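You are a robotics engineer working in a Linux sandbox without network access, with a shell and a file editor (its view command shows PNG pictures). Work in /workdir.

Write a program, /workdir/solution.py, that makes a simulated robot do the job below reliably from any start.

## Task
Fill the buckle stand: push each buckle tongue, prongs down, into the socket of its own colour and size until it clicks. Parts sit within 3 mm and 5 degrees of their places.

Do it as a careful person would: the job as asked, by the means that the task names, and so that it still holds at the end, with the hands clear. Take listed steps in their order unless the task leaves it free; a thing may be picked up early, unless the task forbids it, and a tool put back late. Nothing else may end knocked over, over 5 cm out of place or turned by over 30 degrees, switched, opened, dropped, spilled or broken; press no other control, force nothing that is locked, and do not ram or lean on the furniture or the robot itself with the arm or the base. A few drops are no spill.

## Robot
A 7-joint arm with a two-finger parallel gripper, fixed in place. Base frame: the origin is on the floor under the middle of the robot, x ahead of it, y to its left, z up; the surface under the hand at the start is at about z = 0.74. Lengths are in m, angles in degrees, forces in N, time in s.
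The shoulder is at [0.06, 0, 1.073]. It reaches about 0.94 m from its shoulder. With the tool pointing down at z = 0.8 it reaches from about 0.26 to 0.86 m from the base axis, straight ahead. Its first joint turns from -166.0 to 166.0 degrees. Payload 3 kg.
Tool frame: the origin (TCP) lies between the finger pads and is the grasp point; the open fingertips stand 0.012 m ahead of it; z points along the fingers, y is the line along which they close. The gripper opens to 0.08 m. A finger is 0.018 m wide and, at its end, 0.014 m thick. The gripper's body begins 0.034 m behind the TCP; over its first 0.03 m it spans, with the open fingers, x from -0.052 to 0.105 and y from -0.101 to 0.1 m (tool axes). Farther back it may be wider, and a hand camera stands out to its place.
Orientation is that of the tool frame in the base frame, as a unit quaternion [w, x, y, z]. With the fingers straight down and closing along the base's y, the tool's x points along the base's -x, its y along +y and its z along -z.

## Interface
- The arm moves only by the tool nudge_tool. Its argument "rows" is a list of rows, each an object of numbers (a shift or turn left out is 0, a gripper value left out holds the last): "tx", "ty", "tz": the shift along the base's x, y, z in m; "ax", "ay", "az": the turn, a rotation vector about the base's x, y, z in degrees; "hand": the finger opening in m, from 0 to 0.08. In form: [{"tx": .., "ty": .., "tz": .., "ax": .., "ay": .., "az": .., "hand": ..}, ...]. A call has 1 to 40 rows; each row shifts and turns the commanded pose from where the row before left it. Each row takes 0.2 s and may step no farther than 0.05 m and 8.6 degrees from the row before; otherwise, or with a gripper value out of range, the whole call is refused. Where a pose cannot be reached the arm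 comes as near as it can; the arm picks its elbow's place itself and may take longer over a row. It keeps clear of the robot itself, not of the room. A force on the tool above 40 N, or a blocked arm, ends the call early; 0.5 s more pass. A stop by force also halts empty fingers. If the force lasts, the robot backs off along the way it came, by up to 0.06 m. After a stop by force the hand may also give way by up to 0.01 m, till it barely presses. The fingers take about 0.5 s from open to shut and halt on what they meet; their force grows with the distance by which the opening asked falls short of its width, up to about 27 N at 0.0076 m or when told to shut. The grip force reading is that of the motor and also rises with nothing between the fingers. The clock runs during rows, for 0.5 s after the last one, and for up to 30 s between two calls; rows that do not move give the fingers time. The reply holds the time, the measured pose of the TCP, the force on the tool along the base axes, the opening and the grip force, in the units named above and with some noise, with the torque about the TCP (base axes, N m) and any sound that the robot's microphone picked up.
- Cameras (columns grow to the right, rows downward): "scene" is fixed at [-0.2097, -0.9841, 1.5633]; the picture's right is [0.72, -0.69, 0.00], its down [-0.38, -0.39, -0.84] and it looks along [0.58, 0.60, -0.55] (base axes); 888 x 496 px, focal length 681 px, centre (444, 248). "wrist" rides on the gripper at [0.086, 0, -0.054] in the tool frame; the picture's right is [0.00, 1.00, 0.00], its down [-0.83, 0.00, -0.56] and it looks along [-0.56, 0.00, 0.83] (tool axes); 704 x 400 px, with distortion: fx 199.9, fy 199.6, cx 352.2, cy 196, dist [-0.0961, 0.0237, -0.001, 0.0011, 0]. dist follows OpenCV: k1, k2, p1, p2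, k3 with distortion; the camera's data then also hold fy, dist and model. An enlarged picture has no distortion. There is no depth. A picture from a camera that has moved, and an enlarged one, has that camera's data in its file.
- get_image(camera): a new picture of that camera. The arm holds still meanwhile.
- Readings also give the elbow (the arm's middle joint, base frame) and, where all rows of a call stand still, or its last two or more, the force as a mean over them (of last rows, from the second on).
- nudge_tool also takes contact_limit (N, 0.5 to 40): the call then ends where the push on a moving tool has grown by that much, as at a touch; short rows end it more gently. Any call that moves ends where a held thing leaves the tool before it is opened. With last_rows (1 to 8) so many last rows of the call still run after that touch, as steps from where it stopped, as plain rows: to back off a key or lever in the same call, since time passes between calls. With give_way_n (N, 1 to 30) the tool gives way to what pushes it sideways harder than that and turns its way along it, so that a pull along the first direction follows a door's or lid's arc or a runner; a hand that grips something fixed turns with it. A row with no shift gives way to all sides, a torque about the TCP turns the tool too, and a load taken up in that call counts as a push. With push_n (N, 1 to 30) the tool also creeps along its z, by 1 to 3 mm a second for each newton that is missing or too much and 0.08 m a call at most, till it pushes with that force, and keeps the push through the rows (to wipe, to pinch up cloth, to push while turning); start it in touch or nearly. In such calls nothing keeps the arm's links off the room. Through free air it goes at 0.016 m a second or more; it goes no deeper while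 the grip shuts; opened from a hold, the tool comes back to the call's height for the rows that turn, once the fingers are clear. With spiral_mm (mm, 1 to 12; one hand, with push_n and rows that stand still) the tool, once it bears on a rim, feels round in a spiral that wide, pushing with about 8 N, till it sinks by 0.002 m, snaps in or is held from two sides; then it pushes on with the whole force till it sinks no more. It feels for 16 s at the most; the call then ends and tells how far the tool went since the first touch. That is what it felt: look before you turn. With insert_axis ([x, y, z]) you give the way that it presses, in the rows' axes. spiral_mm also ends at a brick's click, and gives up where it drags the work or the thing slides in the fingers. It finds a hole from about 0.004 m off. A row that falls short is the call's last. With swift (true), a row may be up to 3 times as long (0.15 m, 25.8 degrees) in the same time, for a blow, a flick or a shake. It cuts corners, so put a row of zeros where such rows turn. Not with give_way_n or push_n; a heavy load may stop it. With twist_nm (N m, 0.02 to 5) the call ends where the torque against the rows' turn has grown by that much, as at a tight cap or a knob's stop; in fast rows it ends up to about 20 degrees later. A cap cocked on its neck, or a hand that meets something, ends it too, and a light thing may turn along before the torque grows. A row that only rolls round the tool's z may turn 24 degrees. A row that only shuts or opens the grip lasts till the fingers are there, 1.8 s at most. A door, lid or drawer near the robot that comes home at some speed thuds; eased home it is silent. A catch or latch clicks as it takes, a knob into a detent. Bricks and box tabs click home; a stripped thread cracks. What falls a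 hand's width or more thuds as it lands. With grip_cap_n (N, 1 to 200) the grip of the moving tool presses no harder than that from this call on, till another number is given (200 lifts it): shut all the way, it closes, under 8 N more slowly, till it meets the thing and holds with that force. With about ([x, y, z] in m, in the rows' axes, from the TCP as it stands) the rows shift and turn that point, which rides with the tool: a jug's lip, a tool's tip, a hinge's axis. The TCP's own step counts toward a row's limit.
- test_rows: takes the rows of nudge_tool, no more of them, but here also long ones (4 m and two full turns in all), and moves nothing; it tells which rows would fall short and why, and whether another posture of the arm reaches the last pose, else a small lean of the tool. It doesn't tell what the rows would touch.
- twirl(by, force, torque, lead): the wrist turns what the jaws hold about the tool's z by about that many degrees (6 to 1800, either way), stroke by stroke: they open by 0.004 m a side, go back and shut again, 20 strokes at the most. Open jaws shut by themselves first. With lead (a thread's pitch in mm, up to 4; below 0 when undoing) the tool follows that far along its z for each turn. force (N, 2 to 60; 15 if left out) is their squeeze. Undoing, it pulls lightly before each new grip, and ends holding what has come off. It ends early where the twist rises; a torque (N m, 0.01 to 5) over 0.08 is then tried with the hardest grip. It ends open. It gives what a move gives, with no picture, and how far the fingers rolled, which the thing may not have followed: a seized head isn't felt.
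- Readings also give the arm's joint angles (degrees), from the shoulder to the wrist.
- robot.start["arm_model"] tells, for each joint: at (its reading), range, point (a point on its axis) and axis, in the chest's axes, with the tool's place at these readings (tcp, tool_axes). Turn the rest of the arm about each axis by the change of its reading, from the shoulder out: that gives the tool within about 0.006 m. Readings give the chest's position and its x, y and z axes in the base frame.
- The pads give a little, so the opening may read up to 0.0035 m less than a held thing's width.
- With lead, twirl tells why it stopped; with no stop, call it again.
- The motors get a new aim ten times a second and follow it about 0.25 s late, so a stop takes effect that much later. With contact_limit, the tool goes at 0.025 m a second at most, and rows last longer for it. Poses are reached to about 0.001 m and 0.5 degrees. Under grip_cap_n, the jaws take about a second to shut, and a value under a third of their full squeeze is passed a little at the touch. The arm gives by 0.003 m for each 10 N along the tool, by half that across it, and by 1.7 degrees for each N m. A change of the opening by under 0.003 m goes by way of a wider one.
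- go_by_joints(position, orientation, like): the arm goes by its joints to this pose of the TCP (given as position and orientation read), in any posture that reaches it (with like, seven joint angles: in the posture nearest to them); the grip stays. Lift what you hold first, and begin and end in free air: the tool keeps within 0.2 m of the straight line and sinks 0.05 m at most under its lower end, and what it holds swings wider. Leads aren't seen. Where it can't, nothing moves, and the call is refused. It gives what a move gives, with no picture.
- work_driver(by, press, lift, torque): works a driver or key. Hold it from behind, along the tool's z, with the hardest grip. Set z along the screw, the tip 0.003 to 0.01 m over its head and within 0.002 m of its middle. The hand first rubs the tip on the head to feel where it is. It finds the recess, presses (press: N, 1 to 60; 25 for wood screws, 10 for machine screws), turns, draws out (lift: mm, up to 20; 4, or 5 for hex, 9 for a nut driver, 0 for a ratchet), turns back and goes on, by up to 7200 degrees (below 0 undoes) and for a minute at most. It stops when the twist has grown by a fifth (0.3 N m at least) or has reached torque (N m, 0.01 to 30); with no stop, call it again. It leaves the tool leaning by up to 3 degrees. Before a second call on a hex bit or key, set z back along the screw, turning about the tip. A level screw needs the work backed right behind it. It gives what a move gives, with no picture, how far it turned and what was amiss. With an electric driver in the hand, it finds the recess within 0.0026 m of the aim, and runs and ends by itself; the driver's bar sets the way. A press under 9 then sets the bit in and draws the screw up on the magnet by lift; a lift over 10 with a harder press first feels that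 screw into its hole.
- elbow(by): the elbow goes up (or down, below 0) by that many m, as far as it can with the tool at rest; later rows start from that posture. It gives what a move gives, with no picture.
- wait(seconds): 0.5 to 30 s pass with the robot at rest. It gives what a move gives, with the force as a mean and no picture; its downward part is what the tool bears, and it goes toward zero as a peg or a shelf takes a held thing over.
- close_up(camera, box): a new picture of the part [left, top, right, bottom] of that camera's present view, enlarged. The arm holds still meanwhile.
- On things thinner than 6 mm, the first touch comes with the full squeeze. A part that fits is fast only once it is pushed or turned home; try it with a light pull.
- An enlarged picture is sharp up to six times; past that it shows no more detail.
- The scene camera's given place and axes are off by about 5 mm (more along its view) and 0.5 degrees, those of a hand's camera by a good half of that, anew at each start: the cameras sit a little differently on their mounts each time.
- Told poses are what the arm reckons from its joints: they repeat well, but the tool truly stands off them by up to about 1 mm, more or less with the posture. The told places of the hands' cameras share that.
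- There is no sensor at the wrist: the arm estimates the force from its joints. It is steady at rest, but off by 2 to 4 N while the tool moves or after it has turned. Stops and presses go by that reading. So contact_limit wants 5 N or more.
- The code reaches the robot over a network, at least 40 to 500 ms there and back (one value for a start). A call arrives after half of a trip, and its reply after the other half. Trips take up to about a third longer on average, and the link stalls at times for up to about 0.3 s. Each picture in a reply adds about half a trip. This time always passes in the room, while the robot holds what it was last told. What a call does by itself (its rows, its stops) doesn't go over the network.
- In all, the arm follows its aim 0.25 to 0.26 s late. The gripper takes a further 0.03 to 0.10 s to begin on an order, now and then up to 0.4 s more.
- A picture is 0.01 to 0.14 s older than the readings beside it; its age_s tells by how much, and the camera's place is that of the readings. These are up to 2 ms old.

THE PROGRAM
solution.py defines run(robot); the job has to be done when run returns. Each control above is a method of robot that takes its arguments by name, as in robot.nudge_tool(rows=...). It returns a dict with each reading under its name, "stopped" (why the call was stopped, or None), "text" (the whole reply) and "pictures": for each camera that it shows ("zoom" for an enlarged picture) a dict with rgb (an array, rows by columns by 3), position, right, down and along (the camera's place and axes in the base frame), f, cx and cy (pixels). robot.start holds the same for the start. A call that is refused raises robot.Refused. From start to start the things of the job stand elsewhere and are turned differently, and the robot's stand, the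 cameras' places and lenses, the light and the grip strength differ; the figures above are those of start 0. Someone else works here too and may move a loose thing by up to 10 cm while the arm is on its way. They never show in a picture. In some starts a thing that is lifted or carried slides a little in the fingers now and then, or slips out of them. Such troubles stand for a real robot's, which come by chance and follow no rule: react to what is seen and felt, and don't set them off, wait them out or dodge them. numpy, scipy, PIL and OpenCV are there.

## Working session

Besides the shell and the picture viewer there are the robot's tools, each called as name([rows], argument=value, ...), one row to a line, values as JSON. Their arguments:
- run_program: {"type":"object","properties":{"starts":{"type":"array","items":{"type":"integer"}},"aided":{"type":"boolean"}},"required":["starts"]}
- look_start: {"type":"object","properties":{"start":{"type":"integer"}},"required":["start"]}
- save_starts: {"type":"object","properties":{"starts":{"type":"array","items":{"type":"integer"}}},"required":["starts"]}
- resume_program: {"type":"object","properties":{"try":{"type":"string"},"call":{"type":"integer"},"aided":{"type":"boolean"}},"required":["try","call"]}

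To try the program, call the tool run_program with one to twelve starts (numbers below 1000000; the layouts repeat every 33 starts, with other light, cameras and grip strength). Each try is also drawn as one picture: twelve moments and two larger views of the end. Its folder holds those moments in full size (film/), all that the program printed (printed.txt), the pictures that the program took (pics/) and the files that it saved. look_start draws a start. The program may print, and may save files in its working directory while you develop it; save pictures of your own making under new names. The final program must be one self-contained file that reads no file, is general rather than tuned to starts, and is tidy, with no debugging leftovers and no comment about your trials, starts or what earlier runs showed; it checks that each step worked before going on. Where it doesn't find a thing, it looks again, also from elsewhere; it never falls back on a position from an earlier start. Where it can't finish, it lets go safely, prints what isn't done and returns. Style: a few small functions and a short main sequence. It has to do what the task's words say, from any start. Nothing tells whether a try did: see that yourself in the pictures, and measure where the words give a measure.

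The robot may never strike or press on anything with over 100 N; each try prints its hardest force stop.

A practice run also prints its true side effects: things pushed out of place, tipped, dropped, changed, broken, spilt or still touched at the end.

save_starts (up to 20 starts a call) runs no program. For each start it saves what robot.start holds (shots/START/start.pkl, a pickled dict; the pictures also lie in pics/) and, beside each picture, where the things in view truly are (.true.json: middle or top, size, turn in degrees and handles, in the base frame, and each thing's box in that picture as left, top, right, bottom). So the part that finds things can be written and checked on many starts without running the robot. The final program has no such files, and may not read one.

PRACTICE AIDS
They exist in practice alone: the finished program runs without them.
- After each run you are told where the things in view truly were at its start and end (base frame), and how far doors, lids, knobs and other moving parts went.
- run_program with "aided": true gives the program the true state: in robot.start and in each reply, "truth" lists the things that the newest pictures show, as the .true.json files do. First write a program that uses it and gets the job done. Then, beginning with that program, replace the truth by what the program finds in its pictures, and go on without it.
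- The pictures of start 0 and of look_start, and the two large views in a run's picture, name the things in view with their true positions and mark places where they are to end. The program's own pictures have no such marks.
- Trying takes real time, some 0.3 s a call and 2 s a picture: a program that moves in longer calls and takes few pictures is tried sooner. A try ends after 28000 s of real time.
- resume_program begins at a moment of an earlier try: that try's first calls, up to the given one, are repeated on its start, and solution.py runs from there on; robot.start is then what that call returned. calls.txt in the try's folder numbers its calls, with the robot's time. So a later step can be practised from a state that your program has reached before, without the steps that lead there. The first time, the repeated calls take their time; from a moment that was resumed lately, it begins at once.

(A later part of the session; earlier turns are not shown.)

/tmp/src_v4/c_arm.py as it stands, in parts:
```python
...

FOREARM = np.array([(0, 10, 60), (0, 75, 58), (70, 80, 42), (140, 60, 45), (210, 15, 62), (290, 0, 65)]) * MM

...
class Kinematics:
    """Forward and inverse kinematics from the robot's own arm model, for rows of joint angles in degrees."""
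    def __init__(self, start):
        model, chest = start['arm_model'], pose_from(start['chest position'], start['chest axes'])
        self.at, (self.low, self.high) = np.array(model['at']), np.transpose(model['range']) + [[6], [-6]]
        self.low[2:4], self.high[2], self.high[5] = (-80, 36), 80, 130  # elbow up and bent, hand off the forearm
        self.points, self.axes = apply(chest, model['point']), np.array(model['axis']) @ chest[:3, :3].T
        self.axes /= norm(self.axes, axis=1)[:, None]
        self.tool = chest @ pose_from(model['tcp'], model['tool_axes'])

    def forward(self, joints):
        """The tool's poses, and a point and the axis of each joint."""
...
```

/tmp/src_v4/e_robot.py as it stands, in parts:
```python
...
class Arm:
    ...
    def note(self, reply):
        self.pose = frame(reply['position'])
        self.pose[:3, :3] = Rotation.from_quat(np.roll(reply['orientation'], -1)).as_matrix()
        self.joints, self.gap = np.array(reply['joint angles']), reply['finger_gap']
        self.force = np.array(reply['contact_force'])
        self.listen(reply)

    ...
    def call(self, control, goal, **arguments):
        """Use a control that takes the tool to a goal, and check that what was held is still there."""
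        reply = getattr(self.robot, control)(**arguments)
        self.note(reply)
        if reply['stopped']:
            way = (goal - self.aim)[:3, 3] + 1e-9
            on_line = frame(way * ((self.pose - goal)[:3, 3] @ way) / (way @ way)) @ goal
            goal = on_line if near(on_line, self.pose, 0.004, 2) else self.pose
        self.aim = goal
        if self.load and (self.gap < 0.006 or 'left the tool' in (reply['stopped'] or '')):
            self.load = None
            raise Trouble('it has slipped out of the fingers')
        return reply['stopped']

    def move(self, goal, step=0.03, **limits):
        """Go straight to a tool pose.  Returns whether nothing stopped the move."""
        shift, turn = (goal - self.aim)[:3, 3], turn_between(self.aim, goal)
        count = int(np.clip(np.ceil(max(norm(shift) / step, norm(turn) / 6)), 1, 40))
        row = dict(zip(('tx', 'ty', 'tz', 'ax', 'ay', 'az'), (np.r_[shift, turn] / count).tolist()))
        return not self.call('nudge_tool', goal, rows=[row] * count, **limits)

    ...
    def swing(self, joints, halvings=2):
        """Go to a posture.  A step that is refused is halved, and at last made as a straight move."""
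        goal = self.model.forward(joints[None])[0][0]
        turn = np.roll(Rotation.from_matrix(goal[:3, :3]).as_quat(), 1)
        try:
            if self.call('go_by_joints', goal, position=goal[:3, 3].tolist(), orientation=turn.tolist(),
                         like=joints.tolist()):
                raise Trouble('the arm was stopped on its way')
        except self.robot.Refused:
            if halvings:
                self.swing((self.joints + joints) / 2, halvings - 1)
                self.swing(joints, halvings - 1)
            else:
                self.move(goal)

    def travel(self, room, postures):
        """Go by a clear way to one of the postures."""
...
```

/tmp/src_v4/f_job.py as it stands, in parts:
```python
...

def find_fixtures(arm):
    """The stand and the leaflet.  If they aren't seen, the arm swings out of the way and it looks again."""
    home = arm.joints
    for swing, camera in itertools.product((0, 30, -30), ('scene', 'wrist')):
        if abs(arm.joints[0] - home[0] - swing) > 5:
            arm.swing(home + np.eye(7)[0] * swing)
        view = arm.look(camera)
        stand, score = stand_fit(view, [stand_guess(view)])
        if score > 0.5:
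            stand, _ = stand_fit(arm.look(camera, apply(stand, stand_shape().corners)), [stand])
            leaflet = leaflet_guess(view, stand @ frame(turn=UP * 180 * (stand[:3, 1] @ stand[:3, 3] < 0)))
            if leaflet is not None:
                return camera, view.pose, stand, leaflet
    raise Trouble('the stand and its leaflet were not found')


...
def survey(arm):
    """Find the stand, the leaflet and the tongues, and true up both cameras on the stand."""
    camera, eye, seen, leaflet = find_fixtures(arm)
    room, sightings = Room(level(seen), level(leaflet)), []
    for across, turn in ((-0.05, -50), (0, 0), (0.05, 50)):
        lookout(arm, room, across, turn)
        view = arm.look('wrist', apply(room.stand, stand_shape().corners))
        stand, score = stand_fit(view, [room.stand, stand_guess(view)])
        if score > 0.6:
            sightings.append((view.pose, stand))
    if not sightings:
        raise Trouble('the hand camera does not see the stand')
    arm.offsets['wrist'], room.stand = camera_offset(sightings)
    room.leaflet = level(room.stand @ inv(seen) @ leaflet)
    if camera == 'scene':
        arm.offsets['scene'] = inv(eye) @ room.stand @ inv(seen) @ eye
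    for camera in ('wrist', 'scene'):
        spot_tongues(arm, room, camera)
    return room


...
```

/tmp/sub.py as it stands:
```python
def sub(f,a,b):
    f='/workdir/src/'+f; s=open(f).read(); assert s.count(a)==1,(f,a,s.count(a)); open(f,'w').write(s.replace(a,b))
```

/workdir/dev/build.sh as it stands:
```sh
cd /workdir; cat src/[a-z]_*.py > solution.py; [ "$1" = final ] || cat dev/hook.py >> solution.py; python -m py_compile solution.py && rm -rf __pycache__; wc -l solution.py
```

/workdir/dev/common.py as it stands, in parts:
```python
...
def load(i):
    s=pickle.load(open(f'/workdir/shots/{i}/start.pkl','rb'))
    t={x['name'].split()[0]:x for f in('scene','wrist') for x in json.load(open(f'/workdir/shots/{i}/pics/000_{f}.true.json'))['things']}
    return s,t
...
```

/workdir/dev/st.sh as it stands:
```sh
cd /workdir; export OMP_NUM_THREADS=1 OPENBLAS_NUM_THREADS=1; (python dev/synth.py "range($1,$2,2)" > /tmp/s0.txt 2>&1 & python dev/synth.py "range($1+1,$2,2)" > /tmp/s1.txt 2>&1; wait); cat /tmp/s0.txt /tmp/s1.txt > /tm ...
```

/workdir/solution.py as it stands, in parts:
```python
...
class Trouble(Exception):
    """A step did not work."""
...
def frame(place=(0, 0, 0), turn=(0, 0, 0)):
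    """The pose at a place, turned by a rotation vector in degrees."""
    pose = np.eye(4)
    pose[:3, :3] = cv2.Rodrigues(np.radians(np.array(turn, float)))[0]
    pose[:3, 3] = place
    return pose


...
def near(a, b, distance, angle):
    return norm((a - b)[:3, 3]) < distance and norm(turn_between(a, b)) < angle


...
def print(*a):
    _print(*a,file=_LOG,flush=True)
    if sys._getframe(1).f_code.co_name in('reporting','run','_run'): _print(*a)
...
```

```bash
cd /workdir && cat > /tmp/e1.py <<'EOF'
exec(open('/tmp/sub.py').read())
sub('e_robot.py', """        self.note(reply)
        if reply['stopped']:
            way = (goal - self.aim)[:3, 3] + 1e-9
            on_line = frame(way * ((self.pose - goal)[:3, 3] @ way) / (way @ way)) @ goal
            goal = on_line if near(on_line, self.pose, 0.004, 2) else self.pose
        self.aim = goal
        if self.load and (self.gap < 0.006 or 'left the tool' in (reply['stopped'] or '')):
            self.load = None
            raise Trouble('it has slipped out of the fingers')
        return reply['stopped']
""", """        self.note(reply)
        short = bool(reply['stopped']) or 'out of reach' in reply['text']
        if short:
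            way = (goal - self.aim)[:3, 3] + 1e-9
            on_line = frame(way * ((self.pose - goal)[:3, 3] @ way) / (way @ way)) @ goal
            goal = on_line if near(on_line, self.pose, 0.004, 2) else self.pose
        self.aim = goal
        if self.load and (self.gap < 0.006 or 'left the tool' in (reply['stopped'] or '')):
            self.load = None
            raise Trouble('it has slipped out of the fingers')
        return not short
""")
sub('e_robot.py', '''"""Use a control that takes the tool to a goal, and check that what was held is still there."""''',
 '''"""Use a control that takes the tool to a goal, and check on the load.  Returns whether it went all the way."""''')
sub('e_robot.py', "return not self.call('nudge_tool', goal, rows=[row] * count, **limits)", "return self.call('nudge_tool', goal, rows=[row] * count, **limits)")
sub('e_robot.py', """        try:
            if self.call('go_by_joints', goal, position=goal[:3, 3].tolist(), orientation=turn.tolist(),
                         like=joints.tolist()):
                raise Trouble('the arm was stopped on its way')
        except self.robot.Refused:
            if halvings:
                self.swing((self.joints + joints) / 2, halvings - 1)
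                self.swing(joints, halvings - 1)
            else:
                self.move(goal)
""", """        try:
            there = self.call('go_by_joints', goal, position=goal[:3, 3].tolist(), orientation=turn.tolist(),
                              like=joints.tolist())
        except self.robot.Refused:
            if halvings:
                self.swing((self.joints + joints) / 2, halvings - 1)
                return self.swing(joints, halvings - 1)
            there = self.move(goal)
        if not there:
            raise Trouble('the arm was stopped on its way')
""")
sub('c_arm.py', """        self.low[2:4], self.high[2], self.high[5] = (-80, 36), 80, 130  # elbow up and bent, hand off the forearm
""", """        self.high[0] = 120  # the elbow off the mast
        self.low[2:4], self.high[2], self.high[5] = (-80, 36), 80, 130  # elbow up and bent, hand off the forearm
""")
sub('c_arm.py', """FOREARM = np.array(""", """MAST = (-0.15, 0.16)  # where the robot's own camera mast stands
FOREARM = np.array(""")
sub('f_job.py', '''def find_fixtures(arm):''', '''def unhook(arm):
    """If the forearm lies behind the mast, swing it away, stretch it upward and bring it over."""
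    joints = arm.joints.copy()
    elbow, wrist = arm.model.forward(joints[None])[1][0, [3, 5], :2] - MAST
    if wrist[1] > 0 and np.linalg.det([elbow, wrist]) < 0.02:
        for moved, angles in (([0], joints[0] + 25), ([3, 5], (40, 20)), ([1, 2], 0)):
            joints[moved] = angles
            arm.swing(joints)


def find_fixtures(arm):''')
sub('f_job.py', '''    camera, eye, seen, leaflet = find_fixtures(arm)
''', '''    unhook(arm)
    camera, eye, seen, leaflet = find_fixtures(arm)
''')
EOF
python /tmp/e1.py && bash dev/build.sh && python - <<'EOF'
import pickle,glob,numpy as np
src=open('/workdir/solution.py').read().split('# ======== development hook')[0]
exec(src)
vals=[]
for f in sorted(glob.glob('/workdir/shots/*/start.pkl')):
    s=pickle.load(open(f,'rb')); m=Kinematics(s); q=np.array(s['joint angles'])
    e,w=m.forward(q[None])[1][0,[3,5],:2]-MAST
    vals.append((round(np.linalg.det([e,w]),3),round(w[1],2),f.split('/')[-2],q.round().tolist(), np.round(s['position'],2).tolist()))
for v in sorted(vals)[:14]: print(v)
EOF
```

```text
1137 solution.py
(np.float64(-0.072), np.float64(-0.49), '22', [-91.0, -16.0, -2.0, 148.0, -1.0, 48.0, -92.0], [0.04, -0.42, 0.99])
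(np.float64(-0.069), np.float64(-0.6), '30', [-84.0, 1.0, -1.0, 128.0, 0.0, 51.0, -85.0], [0.1, -0.52, 1.01])
(np.float64(-0.055), np.float64(-0.42), '2', [-73.0, -30.0, -1.0, 157.0, -0.0, 53.0, -73.0], [0.16, -0.34, 1.02])
(np.float64(-0.012), np.float64(-0.46), '3', [-43.0, -3.0, -2.0, 129.0, -0.0, 54.0, -45.0], [0.42, -0.36, 1.03])
(np.float64(0.027), np.float64(-0.26), '29', [-21.0, -30.0, -1.0, 155.0, -0.0, 55.0, -22.0], [0.4, -0.13, 1.03])
(np.float64(0.031), np.float64(-0.34), '4', [-16.0, -29.0, -18.0, 149.0, -10.0, 59.0, -26.0], [0.38, -0.22, 1.05])
(np.float64(0.04), np.float64(-0.23), '27', [-12.0, -28.0, -1.0, 155.0, -1.0, 53.0, -13.0], [0.42, -0.09, 1.02])
(np.float64(0.041), np.float64(0.21), '1108', [50.0, -17.0, 53.0, 134.0, 16.0, 58.0, 93.0], [-0.07, 0.46, 1.05])
(np.float64(0.042), np.float64(0.2), '1240', [83.0, -12.0, 28.0, 131.0, 6.0, 60.0, 108.0], [-0.13, 0.45, 1.07])
(np.float64(0.044), np.float64(0.19), '1009', [55.0, -19.0, 46.0, 140.0, 17.0, 55.0, 90.0], [-0.04, 0.44, 1.03])
(np.float64(0.044), np.float64(0.24), '1010', [31.0, -22.0, 61.0, 128.0, 21.0, 64.0, 81.0], [0.0, 0.49, 1.08])
(np.float64(0.045), np.float64(-0.2), '21', [-8.0, -30.0, -1.0, 159.0, -1.0, 51.0, -9.0], [0.41, -0.06, 1.0])
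(np.float64(0.045), np.float64(0.18), '1075', [103.0, -15.0, 10.0, 133.0, 3.0, 62.0, 112.0], [-0.13, 0.42, 1.09])
(np.float64(0.046), np.float64(-0.26), '14', [-5.0, -19.0, -11.0, 143.0, -4.0, 56.0, -13.0], [0.47, -0.12, 1.04])
```

run_program(starts=[118,238,242,250,259])

```text
start 118: the program ran to its end; ended at 314 s after 229 calls; force stops 0; side effects: none; picture: runs/033_start118/film.png
truly, at the start (base frame, m): buckle stand middle [0.343, 0.634, 0.781], turned -10.0 degrees; orange buckle tongue middle [0.596, 0.465, 0.746], turned 38.0 degrees; green buckle tongue middle [0.107, 0.568, 0.746], turned -50.0 degrees; red buckle tongue middle [0.589, 0.616, 0.747], turned -4.0 degrees; blue buckle tongue middle [0.03, 0.617, 0.747], turned -17.0 degrees; black buckle tongue middle [0.228, 0.46, 0.748], turned -36.0 degrees
truly, at the end (base frame, m): buckle stand middle [0.343, 0.634, 0.781], turned -10.0 degrees; orange buckle tongue middle [0.212, 0.657, 0.805], turned 170.0 degrees; green buckle tongue middle [0.264, 0.648, 0.807], turned 170.0 degrees; red buckle tongue middle [0.321, 0.637, 0.81], turned 170.0 degrees; blue buckle tongue middle [0.385, 0.626, 0.812], turned 170.0 degrees; black buckle tongue middle [0.458, 0.613, 0.817], turned 170.0 degrees; leaflet middle [0.28, 0.829, 0.873], turned 0.0 degrees
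All five tongues are home.

start 238: the program ran to its end; ended at 242 s after 199 calls; force stops 0; side effects: none; picture: runs/033_start238/film.png
truly, at the start (base frame, m): buckle stand middle [0.439, 0.518, 0.781], turned -32.0 degrees; orange buckle tongue middle [0.593, 0.299, 0.746], turned -38.0 degrees; green buckle tongue middle [0.184, 0.543, 0.746], turned -49.0 degrees; red buckle tongue middle [0.728, 0.433, 0.747], turned -54.0 degrees; blue buckle tongue middle [0.16, 0.76, 0.747], turned -11.0 degrees; black buckle tongue middle [0.308, 0.42, 0.748], turned -71.0 degrees; leaflet middle [0.572, 0.671, 0.873], turned -45.0 degrees
truly, at the end (base frame, m): buckle stand middle [0.439, 0.518, 0.781], turned -32.0 degrees; orange buckle tongue middle [0.327, 0.589, 0.805], turned 148.0 degrees; green buckle tongue middle [0.371, 0.561, 0.807], turned 148.0 degrees; red buckle tongue middle [0.421, 0.53, 0.81], turned 148.0 degrees; blue buckle tongue middle [0.476, 0.495, 0.812], turned 148.0 degrees; black buckle tongue middle [0.538, 0.455, 0.817], turned 148.0 degrees; leaflet middle [0.572, 0.671, 0.873], turned -45.0 degrees
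All five tongues are home.

start 242: the program ran to its end; ended at 322 s after 258 calls; force stops 0; side effects: none; picture: runs/033_start242/film.png
truly, at the start (base frame, m): buckle stand middle [0.451, 0.502, 0.781], turned -55.0 degrees; orange buckle tongue middle [0.693, 0.177, 0.746], turned -55.0 degrees; green buckle tongue middle [0.266, 0.461, 0.746], turned -24.0 degrees; red buckle tongue middle [0.8, 0.353, 0.747], turned -100.0 degrees; blue buckle tongue middle [0.31, 0.673, 0.747], turned -45.0 degrees; black buckle tongue middle [0.409, 0.334, 0.748], turned -63.0 degrees
truly, at the end (base frame, m): buckle stand middle [0.451, 0.502, 0.781], turned -55.0 degrees; orange buckle tongue middle [0.375, 0.611, 0.805], turned 124.0 degrees; green buckle tongue middle [0.405, 0.568, 0.807], turned 124.0 degrees; red buckle tongue middle [0.438, 0.52, 0.81], turned 125.0 degrees; blue buckle tongue middle [0.475, 0.467, 0.812], turned 125.0 degrees; black buckle tongue middle [0.517, 0.406, 0.817], turned 125.0 degrees; leaflet middle [0.598, 0.623, 0.873], turned -44.0 degrees
All five tongues are home.

start 250: the program ran to its end; ended at 307 s after 214 calls; force stops 0; side effects: none; picture: runs/033_start250/film.png
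truly, at the start (base frame, m): buckle stand middle [0.343, 0.634, 0.781], turned -10.0 degrees; orange buckle tongue middle [0.596, 0.465, 0.746], turned 38.0 degrees; green buckle tongue middle [0.107, 0.568, 0.746], turned -50.0 degrees; red buckle tongue middle [0.589, 0.616, 0.747], turned -4.0 degrees; blue buckle tongue middle [0.03, 0.617, 0.747], turned -17.0 degrees; black buckle tongue middle [0.228, 0.46, 0.748], turned -36.0 degrees; leaflet middle [0.28, 0.829, 0.873], turned 0.0 degrees
truly, at the end (base frame, m): buckle stand middle [0.343, 0.634, 0.781], turned -10.0 degrees; orange buckle tongue middle [0.212, 0.657, 0.805], turned 170.0 degrees; green buckle tongue middle [0.264, 0.648, 0.807], turned 169.0 degrees; red buckle tongue middle [0.321, 0.637, 0.81], turned 170.0 degrees; blue buckle tongue middle [0.385, 0.626, 0.812], turned 170.0 degrees; black buckle tongue middle [0.458, 0.613, 0.817], turned 170.0 degrees; leaflet middle [0.28, 0.829, 0.873], turned 0.0 degrees
All five tongues are home.

start 259: the program ran to its end; ended at 346 s after 254 calls; force stops 0; side effects: none; picture: runs/033_start259/film.png
truly, at the start (base frame, m): buckle stand middle [0.425, 0.339, 0.781], turned -53.0 degrees; orange buckle tongue middle [0.454, 0.048, 0.746], turned 1.0 degrees; green buckle tongue middle [0.209, 0.379, 0.746], turned -62.0 degrees; red buckle tongue middle [0.617, 0.121, 0.747], turned -98.0 degrees; blue buckle tongue middle [0.217, 0.521, 0.747], turned -72.0 degrees; black buckle tongue middle [0.262, 0.258, 0.748], turned -38.0 degrees; leaflet middle [0.581, 0.442, 0.873], turned -44.0 degrees
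truly, at the end (base frame, m): buckle stand middle [0.425, 0.338, 0.781], turned -53.0 degrees; orange buckle tongue middle [0.345, 0.444, 0.805], turned 127.0 degrees; green buckle tongue middle [0.376, 0.402, 0.807], turned 127.0 degrees; red buckle tongue middle [0.412, 0.356, 0.81], turned 127.0 degrees; blue buckle tongue middle [0.451, 0.304, 0.812], turned 128.0 degrees; black buckle tongue middle [0.496, 0.245, 0.817], turned 127.0 degrees; leaflet middle [0.581, 0.442, 0.873], turned -44.0 degrees
All five tongues are home.
```

```bash
cd /workdir; head -16 runs/033_start118/log.txt | cut -c1-260; grep -c REFUSED runs/033_*/log.txt; grep -n -E "pop|out of reach|leant|Trouble|tongue:" runs/033_*/log.txt | cut -c1-260; cp solution.py /tmp/solution_033.py; rm -rf /tmp/src_v5; cp -r src /tmp/src_v5
```

```text
1 t2 survey/survey/unhook/swing [ 80 -38 63 139 36 66 94] p[-0.313 0.2344 1.0409] e[-0.5 -0.1 0.2] F[-0.7 0. -1. ] g0.0801 q[ 79 -38 63 139 37 65 94]   
2 t5 survey/survey/unhook/swing [ 80 -38 63 40 36 20 94] p[-0.3557 -0.2941 1.8548] e[ 0.3 -0.1 0.1] F[-0.5 0.5 -0.1] g0.0801 q[ 79 -38 62 40 37 20 94]   
3 t8 survey/survey/unhook/swing [80 0 0 40 36 20 94] p[0.1404 0.395 1.9148] e[-0. -0.4 0.4] F[ 0.3 -0.6 -1.1] g0.0801 q[67 0 12 40 37 20 94]   
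   5 scene survey/survey/find_f fit stand 0.93 moved [ 0.1 -0.1  0.1] [-0. -0. -0.]
6 t14 survey/survey/lookou/travel/swing [ 60 -22 8 74 30 41 86] p[0.1528 0.4187 1.7755] e[-0. -0.4 -0.1] F[-1.4 -0.7 -0.7] g0.0801 q[ 61 -22 8 74 30 41 86]   
7 t16 survey/survey/lookou/travel/swing [ 59 -29 8 91 23 52 78] p[0.1651 0.4426 1.6358] e[-0.5 -0.6 -0.5] F[-1.5 0.3 -0.1] g0.0801 q[ 58 -29 9 91 24 52 78]   
8 t17 survey/survey/lookou/travel/swing [ 58 -30 10 104 16 58 71] p[0.1784 0.4673 1.4972] e[0.1 0. 0.1] F[-1.3 0.3 -0.7] g0.0801 q[ 56 -30 11 103 17 58 70]   
9 t18 survey/survey/lookou/travel/swing [ 58 -25 13 113 11 61 63] p[0.1915 0.4908 1.3577] e[ 0.4 -0.6 -0.1] F[-2.2 -1.3 -0.3] g0.0801 q[ 55 -26 14 113 12 61 62]   
10 t20 survey/survey/lookou/travel/swing [ 57 -16 15 118 5 60 55] p[0.2035 0.5153 1.2189] e[-0.4 -0.2 0.4] F[-3.3 0.1 0.2] g0.0801 q[ 54 -16 18 118 6 60 54]   
11 t21 survey/survey/lookou/travel/swing [ 57 -1 17 120 -1 55 47] p[0.2165 0.5398 1.0793] e[-0.1 0.2 0. ] F[-1.9 -0.5 0. ] g0.0801 q[ 54 -1 20 120 -1 55 48]   
12 t22 survey/survey/lookou/travel/swing [ 56 17 18 118 -7 46 40] p[0.2293 0.564 0.9395] e[-0.1 0.2 -0.5] F[-0.8 1.8 0.5] g0.0801 q[ 54 17 20 117 -8 47 40]   
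   13 wrist survey/survey fit stand 0.88 moved [ 0.  0. -0.] [ 0. -0.  0.]
14 t25 survey/survey/lookou/travel/swing [ 53 18 18 116 -8 47 13] p[0.254 0.5641 0.9402] e[-0. 0.4 0.3] F[-2.3 -1.2 1.3] g0.0801 q[ 52 18 20 116 -8 48 13]   
15 t26 survey/survey/lookou/travel/swing [ 53 19 16 114 -7 48 -15] p[0.2794 0.5624 0.9399] e[ 0. -0.1 -0.1] F[-2.4 1.7 1.2] g0.0801 q[ 52 19 17 114 -7 48 -15]   
   16 wrist survey/survey fit stand 0.93 moved [-0.  0. -0.] [ 0. -0. -0.]
17 t29 survey/survey/lookou/travel/swing [ 52 20 15 112 -7 48 -42] p[0.3044 0.5623 0.9398] e[0. 0.5 0.1] F[-1.7 -0.1 1.7] g0.0801 q[ 50 21 17 112 -8 48 -42]   
runs/033_start118/log.txt:0
runs/033_start238/log.txt:0
runs/033_start242/log.txt:0
runs/033_start250/log.txt:0
runs/033_start259/log.txt:0
runs/033_start242/log.txt:54:52 t70 insert/push_h/press/move 1x{tz-0.001} p[0.3673 0.6057 0.827 ] e[0. 0.2 0.9] F[-0.2 0.3 0.8] g0.0273 q[ 93 52 -18 96 101 -19 -57]  TIP [  0.4  -1.  -22.9] sh 1.5 Fy 0.0 ['heard: pop']
```

View /workdir/runs/033_start118/film.png

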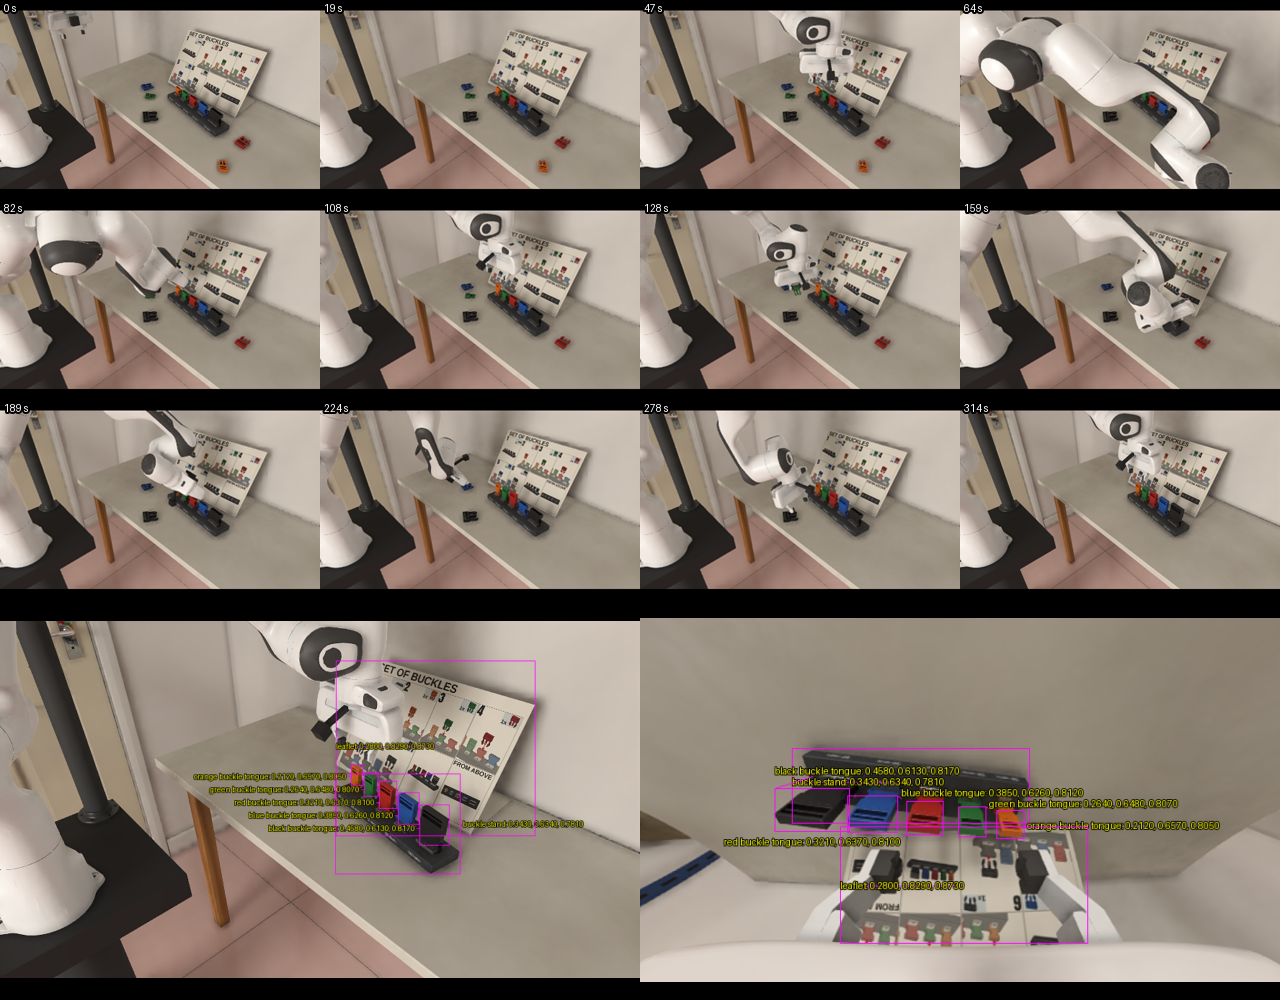

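```bash
cd /workdir && for r in 033_start242 029_start123 029_start128 029_start129; do echo == $r; grep -B7 -A3 -m2 "pop" runs/$r/log.txt | grep -v "^   " | sed 's/ p\[[^]]*\]//; s/ q\[[^]]*\]//' | cut -c1-220; done
```

```text
== 033_start242
48 t64 insert/push_h/enter/move 1x{tx-0.0015, tz-0.0028, ax0.2753, ay-0.1896, az-0.0706} e[ 0.2 -0.5 0.3] F[-0.3 0.7 -3. ] g0.0273  TIP [ 0.5 -0.4  3.2] sh 27.6 Fy 0.1 
49 t66 insert/push_h/enter/move 8x{tz-0.0019}{contact_limit7} e[-0.5 -0.5 -0.7] F[-1.8 -0.8 0.4] g0.0273  TIP [  0.1  -0.7 -12.7] sh 11.7 Fy -1.9 
50 t68 insert/push_h/press/move 5x{tz-0.0029}{contact_limit25} e[-0.7 -1.1 2.6] F[-3.6 -7.2 6.7] g0.0273  TIP [  0.6  -1.  -23.8] sh 0.6 Fy -7.0 ['heard: snap']
51 t69 insert/push_h/press/move 4x{tx-0.0002, ty-0.0003, tz0.0009, ay-0.0688} e[ 0. -0.1 -1. ] F[-1.4 -1.5 -3.4] g0.0273  TIP [  0.7  -1.1 -23.8] sh 0.6 Fy -2.0 
52 t70 insert/push_h/press/move 1x{tz-0.001} e[0. 0.2 0.9] F[-0.2 0.3 0.8] g0.0273  TIP [  0.4  -1.  -22.9] sh 1.5 Fy 0.0 ['heard: pop']
53 t72 insert/draw_o/move 7x{tz0.0048} e[ 0.4 -0.5 -0.3] F[ 1. -0.7 -3. ] g0.0273  TIP [ 1.1 -1.   9.7] sh 34.1 Fy 0.4 
== 029_start123
81 t113 insert/push_h/enter/move 1x{tx0.0002, ty0.0003, tz-0.0029, ax0.187, ay-0.0781, az0.2628} e[-0.1 0.3 0. ] F[ 0.7 -1.7 -1.7] g0.0323  TIP [-0.1  0.   3. ] sh 29.7 Fy -1.0 
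82 t115 insert/push_h/enter/move 8x{tz-0.0019}{contact_limit7} e[-0.3 -0.3 -0.2] F[-1.7 -1.2 2.1] g0.0323  TIP [  0.1  -0.5 -12.2] sh 14.5 Fy -2.0 
83 t116 insert/push_h/press/move 6x{tz-0.0028}{contact_limit25} e[-0.8 -0.7 2.1] F[-2.4 -3.3 5.7] g0.0323  TIP [ -0.4  -0.8 -26.6] sh 0.1 Fy -4.1 ['heard: snap']
84 t118 insert/push_h/press/move 4x{tx-0.0002, ty-0.0002, tz0.0008, ax0.0734} e[ 0. -0.1 -1. ] F[-0.8 -1.2 -2.5] g0.0323  TIP [ -0.4  -0.8 -26.6] sh 0.1 Fy -1.4 
85 t118 insert/push_h/press/move 1x{tz-0.001} e[0. 0.1 1.1] F[-0.5 -0.2 1.7] g0.0323  TIP [ -0.4  -0.7 -25.5] sh 1.2 Fy -0.5 ['heard: pop']
86 t121 insert/draw_o/move 8x{tz0.0046} e[ 0.1 -0.4 0.4] F[ 1. 0.9 -1.7] g0.0323  TIP [-0.2 -1.  10.5] sh 37.2 Fy 1.3 
== 029_start128
88 t125 insert/push_h/align/move 3x{tx0.0173, ty-0.0115, tz-0.0029, ay0.0823, az0.0749} e[ 0.5 -0.4 -0.4] F[-0.5 -3.6 -1.5] g0.0323  TIP [0.  0.7 5.6] sh 32.4 Fy 1.6 
91 t127 insert/push_h/enter/move 1x{tx0.0001, ty0.0001, tz-0.0037, ax0.0527, ay0.0741} e[ 0.2 -0.1 -0.6] F[ 0.4 -5.4 -0.2] g0.0323  TIP [-0.   0.4  2.4] sh 29.1 Fy 3.4 
92 t129 insert/push_h/enter/move 8x{tz-0.0019}{contact_limit7} e[-0.1 0.2 -0.1] F[ 0.3 -0.3 0. ] g0.0323  TIP [ -0.1  -0.1 -12.1] sh 14.6 Fy 0.4 
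93 t131 insert/push_h/press/move 6x{tz-0.0028}{contact_limit25} e[-0.5 0.6 2.4] F[-4.8 4.1 8.8] g0.0323  TIP [ -0.1  -0.3 -26.2] sh 0.5 Fy -6.3 ['heard: snap']
94 t132 insert/push_h/press/move 4x{tx-0.0001, ty0.0001, tz0.0009, ax-0.0908, ay-0.1105} e[-0.1 0. 0.1] F[-1.2 0.2 0.2] g0.0323  TIP [ -0.1  -0.4 -25.1] sh 1.6 Fy -1.1 ['heard: pop']
95 t133 insert/push_h/press/move 1x{tz-0.001} e[-0.1 -0.1 0.9] F[-1.1 0.9 2. ] g0.0323  TIP [ -0.   -0.2 -25.3] sh 1.4 Fy -1.4 
96 t136 insert/draw_o/move 8x{tz0.0045} e[ 0.3 0. -0.8] F[ 0.1 0.2 -1.4] g0.0323  TIP [-0.1 -0.1  9.3] sh 36.0 Fy -0.0 
== 029_start129
87 t126 insert/push_h/enter/move 1x{tx-0.0002, ty0.0003, tz-0.0035, ax-0.0918, ay-0.1156, az-0.13} e[ 0.3 -0.2 0.4] F[-0.7 -3.7 5. ] g0.032  TIP [-0.   0.2  3.4] sh 30.1 Fy 2.1 
88 t129 insert/push_h/enter/move 8x{tz-0.0019}{contact_limit7} e[ 0.4 -0.2 0.2] F[ 1.6 -2.5 0.7] g0.032  TIP [  0.1   0.6 -11.8] sh 15.0 Fy 2.9 
89 t130 insert/push_h/press/move 6x{tz-0.0028}{contact_limit25} e[0.5 0.1 2.4] F[ 1.2 -0.6 4.6] g0.032  TIP [  0.4   0.6 -26.2] sh 0.5 Fy 1.3 ['heard: snap']
90 t132 insert/push_h/press/move 4x{tx0.0001, tz0.0009, ax-0.0907, ay-0.0668} e[ 0. 0. -1.] F[ 1.2 0.9 -2.7] g0.032  TIP [  0.5   0.7 -26.2] sh 0.5 Fy 0.2 
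91 t133 insert/push_h/press/move 1x{tz-0.001} e[0. 0. 0.] F[ 0.2 1.4 -1.2] g0.032  TIP [  0.5   0.7 -26.2] sh 0.5 Fy -0.9 
92 t134 insert/push_h/releas/grip 1x{hand0.041} e[0.1 0. 0.1] F[ 0.6 0. -0.7] g0.0408   ['heard: pop']
93 t135 insert/push_h/releas/move 2x{tx-0.0122, ty0.0125, tz0.0178} e[-0.1 0.1 -0.6] F[ 1. 0.8 -2. ] g0.0408   
94 t136 insert/draw_o/grip 1x{hand0.041} e[-0.1 -0.3 -0.3] F[ 0.7 1.5 -2. ] g0.0408   
95 t138 insert/draw_o/move 11x{tx0.0022, ty-0.0023, tz-0.0033}{contact_limit8} e[ 0.2 -0.2 -0.4] F[-1. 0.5 1.3] g0.0408   
96 t140 insert/draw_o/grip 1x{hand0.0} e[ 0.4 0.3 -0.6] F[0.5 1.7 1. ] g0.032   ['heard: snap']
97 t142 insert/draw_o/move 8x{tz0.0046} e[-0.8 -0.6 0.1] F[-0.2 -0.9 -2. ] g0.032  TIP [-0.4  0.  10.1] sh 36.9 Fy 0.5 ['heard: pop']
```

```bash
cd /workdir && grep -h "press/move" runs/033_start238/log.txt runs/033_start250/log.txt | sed 's/ p\[[^]]*\]//; s/ q\[[^]]*\]//' | cut -c1-200
```

```text
47 t62 insert/push_h/press/move 5x{tz-0.0029}{contact_limit25} e[-0.1 -0.7 2.3] F[ 0.9 -2.6 4.6] g0.0272  TIP [  0.2  -0.4 -24.1] sh 0.3 Fy -1.7 ['heard: snap']
48 t64 insert/push_h/press/move 4x{ty-0.0002, tz0.0008, ax0.06} e[ 0. -0.1 -1. ] F[ 0.4 -0.4 -4. ] g0.0272  TIP [  0.2  -0.3 -24. ] sh 0.4 Fy -0.1 
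49 t64 insert/push_h/press/move 1x{tz-0.001} e[ 0. -0.1 0. ] F[ 0.4 -1. -2.1] g0.0272  TIP [  0.2  -0.3 -24. ] sh 0.4 Fy -0.6 
78 t97 insert/push_h/press/move 6x{tz-0.0028}{contact_limit25} e[-0.2 -0.6 2.2] F[-1.5 -2.7 4.5] g0.0322  TIP [  0.1  -0.5 -26.5] sh 0.2 Fy -3.1 ['heard: snap']
79 t98 insert/push_h/press/move 4x{ty-0.0001, tz0.0008} e[ 0. -0.1 -1. ] F[-1.9 -1.8 -2.9] g0.0322  TIP [ -0.   -0.3 -26.5] sh 0.3 Fy -2.5 
80 t99 insert/push_h/press/move 1x{tz-0.001} e[ 0. -0.1 0. ] F[-1.3 -1.8 -1.3] g0.0322  TIP [ -0.   -0.3 -26.5] sh 0.3 Fy -2.2 
115 t140 insert/push_h/press/move 7x{tz-0.0029}{contact_limit25} e[-0.1 -0.7 2.6] F[-1.8 -4. 7. ] g0.0392  TIP [  0.2  -0.4 -29.4] sh 0.6 Fy -4.3 ['heard: snap']
116 t141 insert/push_h/press/move 4x{ty-0.0002, tz0.0009, ax0.0914} e[ 0. -0.1 -1. ] F[-0.9 0.2 0.1] g0.0392  TIP [  0.3  -0.3 -29.4] sh 0.6 Fy -0.3 
117 t142 insert/push_h/press/move 1x{tz-0.001} e[ 0. -0.1 0. ] F[-1.2 0. 0. ] g0.0392  TIP [  0.3  -0.3 -29.4] sh 0.6 Fy -0.6 
152 t184 insert/push_h/press/move 8x{tz-0.0029}{contact_limit25} e[-0. -1.2 2.5] F[-0.9 -4.4 8.3] g0.0454  TIP [  0.5  -0.8 -32.2] sh 0.6 Fy -4.2 ['heard: snap']
153 t185 insert/push_h/press/move 4x{ty-0.0003, tz0.0009, ax0.0564, az-0.06} e[ 0. 0. -1.] F[ 1.2 0.5 -0.8] g0.0454  TIP [  0.5  -0.8 -32.2] sh 0.6 Fy 1.1 
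154 t186 insert/push_h/press/move 1x{tz-0.001} e[-0.1 0. -0.1] F[0.8 0.4 1.7] g0.0454  TIP [  0.5  -0.9 -32.3] sh 0.5 Fy 0.8 
191 t231 insert/push_h/press/move 10x{tz-0.0028}{contact_limit25} e[-0.2 -0.7 2.6] F[-3.5 -1.1 6.7] g0.0572  TIP [  0.1  -0.5 -37.7] sh 0.7 Fy -2.8 ['heard: snap']
192 t233 insert/push_h/press/move 4x{tx-0.0001, ty-0.0002, tz0.0009, ax0.0672} e[ 0. 0. -1.] F[-0.5 1. -2. ] g0.0572  TIP [  0.1  -0.5 -37.7] sh 0.7 Fy 0.6 
193 t234 insert/push_h/press/move 1x{tz-0.001} e[ 0. -0.1 0. ] F[-1.1 0.7 -0.1] g0.0572  TIP [  0.1  -0.6 -37.7] sh 0.7 Fy 0.0 
45 t67 insert/push_h/press/move 5x{tz-0.0029}{contact_limit25} e[-1. 0.4 2.6] F[-2.9 1. 4.9] g0.0273  TIP [ -1.2   0.7 -23.7] sh 0.7 Fy 0.5 ['heard: snap']
46 t69 insert/push_h/press/move 4x{tx-0.0003, ty0.0001, tz0.0009, ax0.1684} e[ 0. -0.1 -1. ] F[-1. -0.3 -4.2] g0.0273  TIP [ -1.4   0.8 -23.7] sh 0.7 Fy -0.5 
47 t70 insert/push_h/press/move 1x{tz-0.001} e[-0.1 -0.1 0.1] F[-0.3 -0.8 -2.1] g0.0273  TIP [ -1.5   0.7 -23.6] sh 0.8 Fy -0.8 
84 t117 insert/push_h/press/move 6x{tz-0.0028}{contact_limit25} e[-1.4 -0.2 2.7] F[-3.6 -0.3 7. ] g0.0325  TIP [ -1.4   0.  -25.9] sh 0.8 Fy -0.9 ['heard: snap']
85 t118 insert/push_h/press/move 4x{tx-0.0004, tz0.0009, ax0.1569} e[ 0. 0. -1.] F[-0.8 1.2 0.2] g0.0325  TIP [ -1.4   0.1 -25.9] sh 0.8 Fy 1.0 
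86 t120 insert/push_h/press/move 1x{tz-0.001} e[0. 0. 0.] F[-0.1 0.9 -0.2] g0.0325  TIP [ -1.4   0.1 -25.9] sh 0.8 Fy 0.9 
124 t173 insert/push_h/press/move 7x{tz-0.0029}{contact_limit25} e[-1.3 0.1 2.7] F[-3. 0.3 6.5] g0.0394  TIP [ -1.5   0.  -29.2] sh 0.8 Fy -0.2 ['heard: snap']
125 t174 insert/push_h/press/move 4x{tx-0.0003, tz0.0009, ay0.0502, az0.0528} e[ 0. 0.1 -1. ] F[-1. 0.1 0.5] g0.0394  TIP [ -1.5   0.1 -29.2] sh 0.8 Fy -0.1 
126 t175 insert/push_h/press/move 1x{tz-0.001} e[0. 0.1 0. ] F[-0.3 -0.3 0.2] g0.0394  TIP [ -1.5   0.1 -29.2] sh 0.8 Fy -0.3 
168 t233 insert/push_h/press/move 8x{tz-0.0029}{contact_limit25} e[-1.5 -0.4 3.1] F[-4. -3.8 6.7] g0.0456  TIP [ -1.7  -0.4 -31.7] sh 1.1 Fy -4.4 ['heard: snap']
169 t234 insert/push_h/press/move 5x{tx-0.0003, ty-0.0001, tz0.0008, ax0.0525, az0.0522} e[ 0. -0.1 -1. ] F[ 0.5 0.2 -0.7] g0.0456  TIP [ -1.6  -0.5 -31.7] sh 1.1 Fy 0.3 
170 t235 insert/push_h/press/move 1x{tz-0.001} e[ 0. -0.1 0. ] F[ 0.6 -0.5 1.2] g0.0456  TIP [ -1.6  -0.5 -31.7] sh 1.1 Fy -0.4 
208 t298 insert/push_h/press/move 10x{tz-0.0028}{contact_limit25} e[-1.4 -0.3 3. ] F[-6.3 0.7 5.9] g0.0573  TIP [ -1.5  -0.2 -37.3] sh 1.1 Fy -0.4 ['heard: snap']
209 t300 insert/push_h/press/move 5x{tx-0.0003, ty-0.0001, tz0.0008, ax0.0612} e[ 0. 0. -1.] F[-2. 1.8 -2.6] g0.0573  TIP [ -1.5  -0.3 -37.4] sh 1.0 Fy 1.4 
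210 t301 insert/push_h/press/move 1x{tz-0.001} e[0. 0. 0.] F[-1.9 0.8 -3.6] g0.0573  TIP [ -1.5  -0.3 -37.4] sh 1.0 Fy 0.5 
```

```bash
cd /workdir && grep -h "pop" runs/0[12][0-9]_*/log.txt runs/03*/log.txt | awk '{print $3}' | sort | uniq -c; grep -h -c "snap" runs/0[12][0-9]_*/log.txt runs/03*/log.txt | paste -sd+ | bc; sed -n 47,52p runs/033_start238/calls.txt | cut -c1-200
cat > solution.py <<'EOF'
def run(robot):
    z0 = robot.start['position'][2]
    for k in range(10):
        r = robot.nudge_tool(rows=[{'tz': 0.001}, {}, {}])
        print(k + 1, round((r['position'][2] - z0) * 1e3, 1), r['contact_force'], r['torque'], r['finger_gap'], r['stopped'], r['text'].partition('heard:')[2][:30])
        if 'pop' in r['text']:
            break
EOF
```

```text
      1 insert/draw_o/move
      1 insert/grip
      1 insert/move
     13 insert/press/move
      3 insert/press/move/move
      4 insert/push_h/press/move
      3 insert/push_h/press/move/move
      1 insert/push_h/releas/grip
      1 insert/releas/grip
47 62.1 s nudge_tool
48 63.5 s nudge_tool
49 64.3 s nudge_tool
50 65.3 s nudge_tool
51 66.2 s nudge_tool
52 66.3 s close_upbash: bc: command not found
```

resume_program(try="033_start238", call=80)

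```text
start 238: the program ran to its end; ended at 103 s after 3 calls; force stops 0; side effects: buckle green is still touched; picture: runs/034_start238/film.png
truly, at the start (base frame, m): buckle stand middle [0.439, 0.518, 0.781], turned -32.0 degrees; orange buckle tongue middle [0.593, 0.299, 0.746], turned -38.0 degrees; green buckle tongue middle [0.184, 0.543, 0.746], turned -49.0 degrees; red buckle tongue middle [0.728, 0.433, 0.747], turned -54.0 degrees; blue buckle tongue middle [0.16, 0.76, 0.747], turned -11.0 degrees; black buckle tongue middle [0.308, 0.42, 0.748], turned -71.0 degrees; leaflet middle [0.572, 0.671, 0.873], turned -45.0 degrees
truly, at the end (base frame, m): buckle stand middle [0.439, 0.518, 0.781], turned -32.0 degrees; orange buckle tongue middle [0.327, 0.589, 0.805], turned 148.0 degrees; green buckle tongue middle [0.371, 0.561, 0.81], turned 148.0 degrees; red buckle tongue middle [0.728, 0.433, 0.747], turned -54.0 degrees; blue buckle tongue middle [0.16, 0.76, 0.747], turned -11.0 degrees; black buckle tongue middle [0.308, 0.42, 0.748], turned -71.0 degrees; leaflet middle [0.572, 0.671, 0.873], turned -45.0 degrees
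1 0.0 [-1.4, -2.2, -4.5] [0.2, -0.02, 0.08] 0.0322 None 
2 0.0 [-2.1, -3.1, -8.1] [0.2, -0.01, 0.09] 0.0322 None 
3 3.1 [-0.2, -0.1, -0.2] [0.01, 0.03, -0.05] 0.0322 None  pop
```

```bash
cd /workdir && bash dev/build.sh && awk 'length>120{print FILENAME": "FNR}' src/*.py; timeout 570 bash dev/st.sh 0 100 | cut -c1-200
```

```text
1137 solution.py
500 /tmp/s.txt
54
12 blue 6.2s FIRST | pick sk30 op73 cl9 25 | LAY | pick sk0 op63 cl27 45 | ins h0.14
61 red 6.3s FIRST | pick sk15 op62 cl8 25 | LAY | pick sk0 op57 cl54 45 | ins h0.14
```

```bash
cd /workdir && bash dev/build.sh final && python - <<'EOF'
import ast,re,collections
s=open('solution.py').read(); t=ast.parse(s)
names=collections.Counter(re.findall(r'[A-Za-z_]\w*',s))
for n in ast.walk(t):
    if isinstance(n,(ast.FunctionDef,ast.ClassDef)) and names[n.name]<2: print('unused def',n.name)
stores={n.attr for n in ast.walk(t) if isinstance(n,ast.Attribute) and isinstance(n.ctx,ast.Store)}
loads={n.attr for n in ast.walk(t) if isinstance(n,ast.Attribute) and isinstance(n.ctx,ast.Load)}
print('attrs never read',stores-loads)
st={n.id for n in ast.walk(t) if isinstance(n,ast.Name) and isinstance(n.ctx,ast.Store)}
ld={n.id for n in ast.walk(t) if isinstance(n,ast.Name) and isinstance(n.ctx,ast.Load)}
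print('names never read',st-ld)
for f in ast.walk(t):
    if isinstance(f,ast.FunctionDef):
        l={n.id for n in ast.walk(f) if isinstance(n,ast.Name) and isinstance(n.ctx,ast.Load)}
        u=[a.arg for a in f.args.args if a.arg not in l and a.arg!='self']+[n.id for n in ast.walk(f) if isinstance(n,ast.Name) and isinstance(n.ctx,ast.Store) and n.id not in l and n.id!='_']
        if u: print(f.name,u)
print(sorted(((f.end_lineno-f.lineno+1,f.name) for f in ast.walk(t) if isinstance(f,ast.FunctionDef)),reverse=True)[:10])
EOF
grep -n "#" solution.py | grep -v -- "-----" | cut -c1-160; grep -n "v.picture\|\.picture" dev/*.py | cut -c1-140
```

```text
1062 solution.py
unused def run
attrs never read {'picture'}
names never read {'_'}
[(28, 'pick'), (24, 'edges'), (21, '__init__'), (20, 'survey'), (20, 'spot_tongues'), (20, 'fit'), (19, '__init__'), (18, 'route'), (18, 'plan_lay_down'), (18, 'outline')]
21:LIFT = 0.05  # the hand comes straight down from this height, and goes back up to it
23:# The ways to grip a resting tongue, the best first; see grasp().
163:        solids = [(colour, s * (1 - 0.55 / width)) for s in solids]  # rounded edges make the outline a little smaller
178:# How a tongue may rest: flat, on its side or an end, or leaning on something.  With each go the play of the fit,
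179:# the number of headings to try and the credit that a match gets.
414:MAST = (-0.15, 0.16)  # where the robot's own camera mast stands
440:        self.high[0] = 120  # the elbow off the mast
441:        self.low[2:4], self.high[2], self.high[5] = (-80, 36), 80, 130  # elbow up and bent, hand off the forearm
559:    tool = tool @ frame(UP * min(0, apply(inv(tool) @ pose, buckle.tongue.corners)[:, 2].min() + 0.03))  # off the palm
590:    tool = min(tools, key=lambda tool: tool[2, 2] - 0.3 * tool[2, 0])  # fingers down, camera up
dev/bundle.py:44:    im=cv2.resize(p[0].picture['rgb'][...,::-1],None,fx=1.3,fy=1.3,interpolation=cv2.INTER_CUBIC); drawfit(p[0],sh,p[1],im,
dev/hook.py:46:    v=_look(self, camera, points); v.shot=dict(tag=f'{NCALL[0]} {camera} {_who()}',pic={**v.picture,'rgb':cv2.imencode('.png'
```

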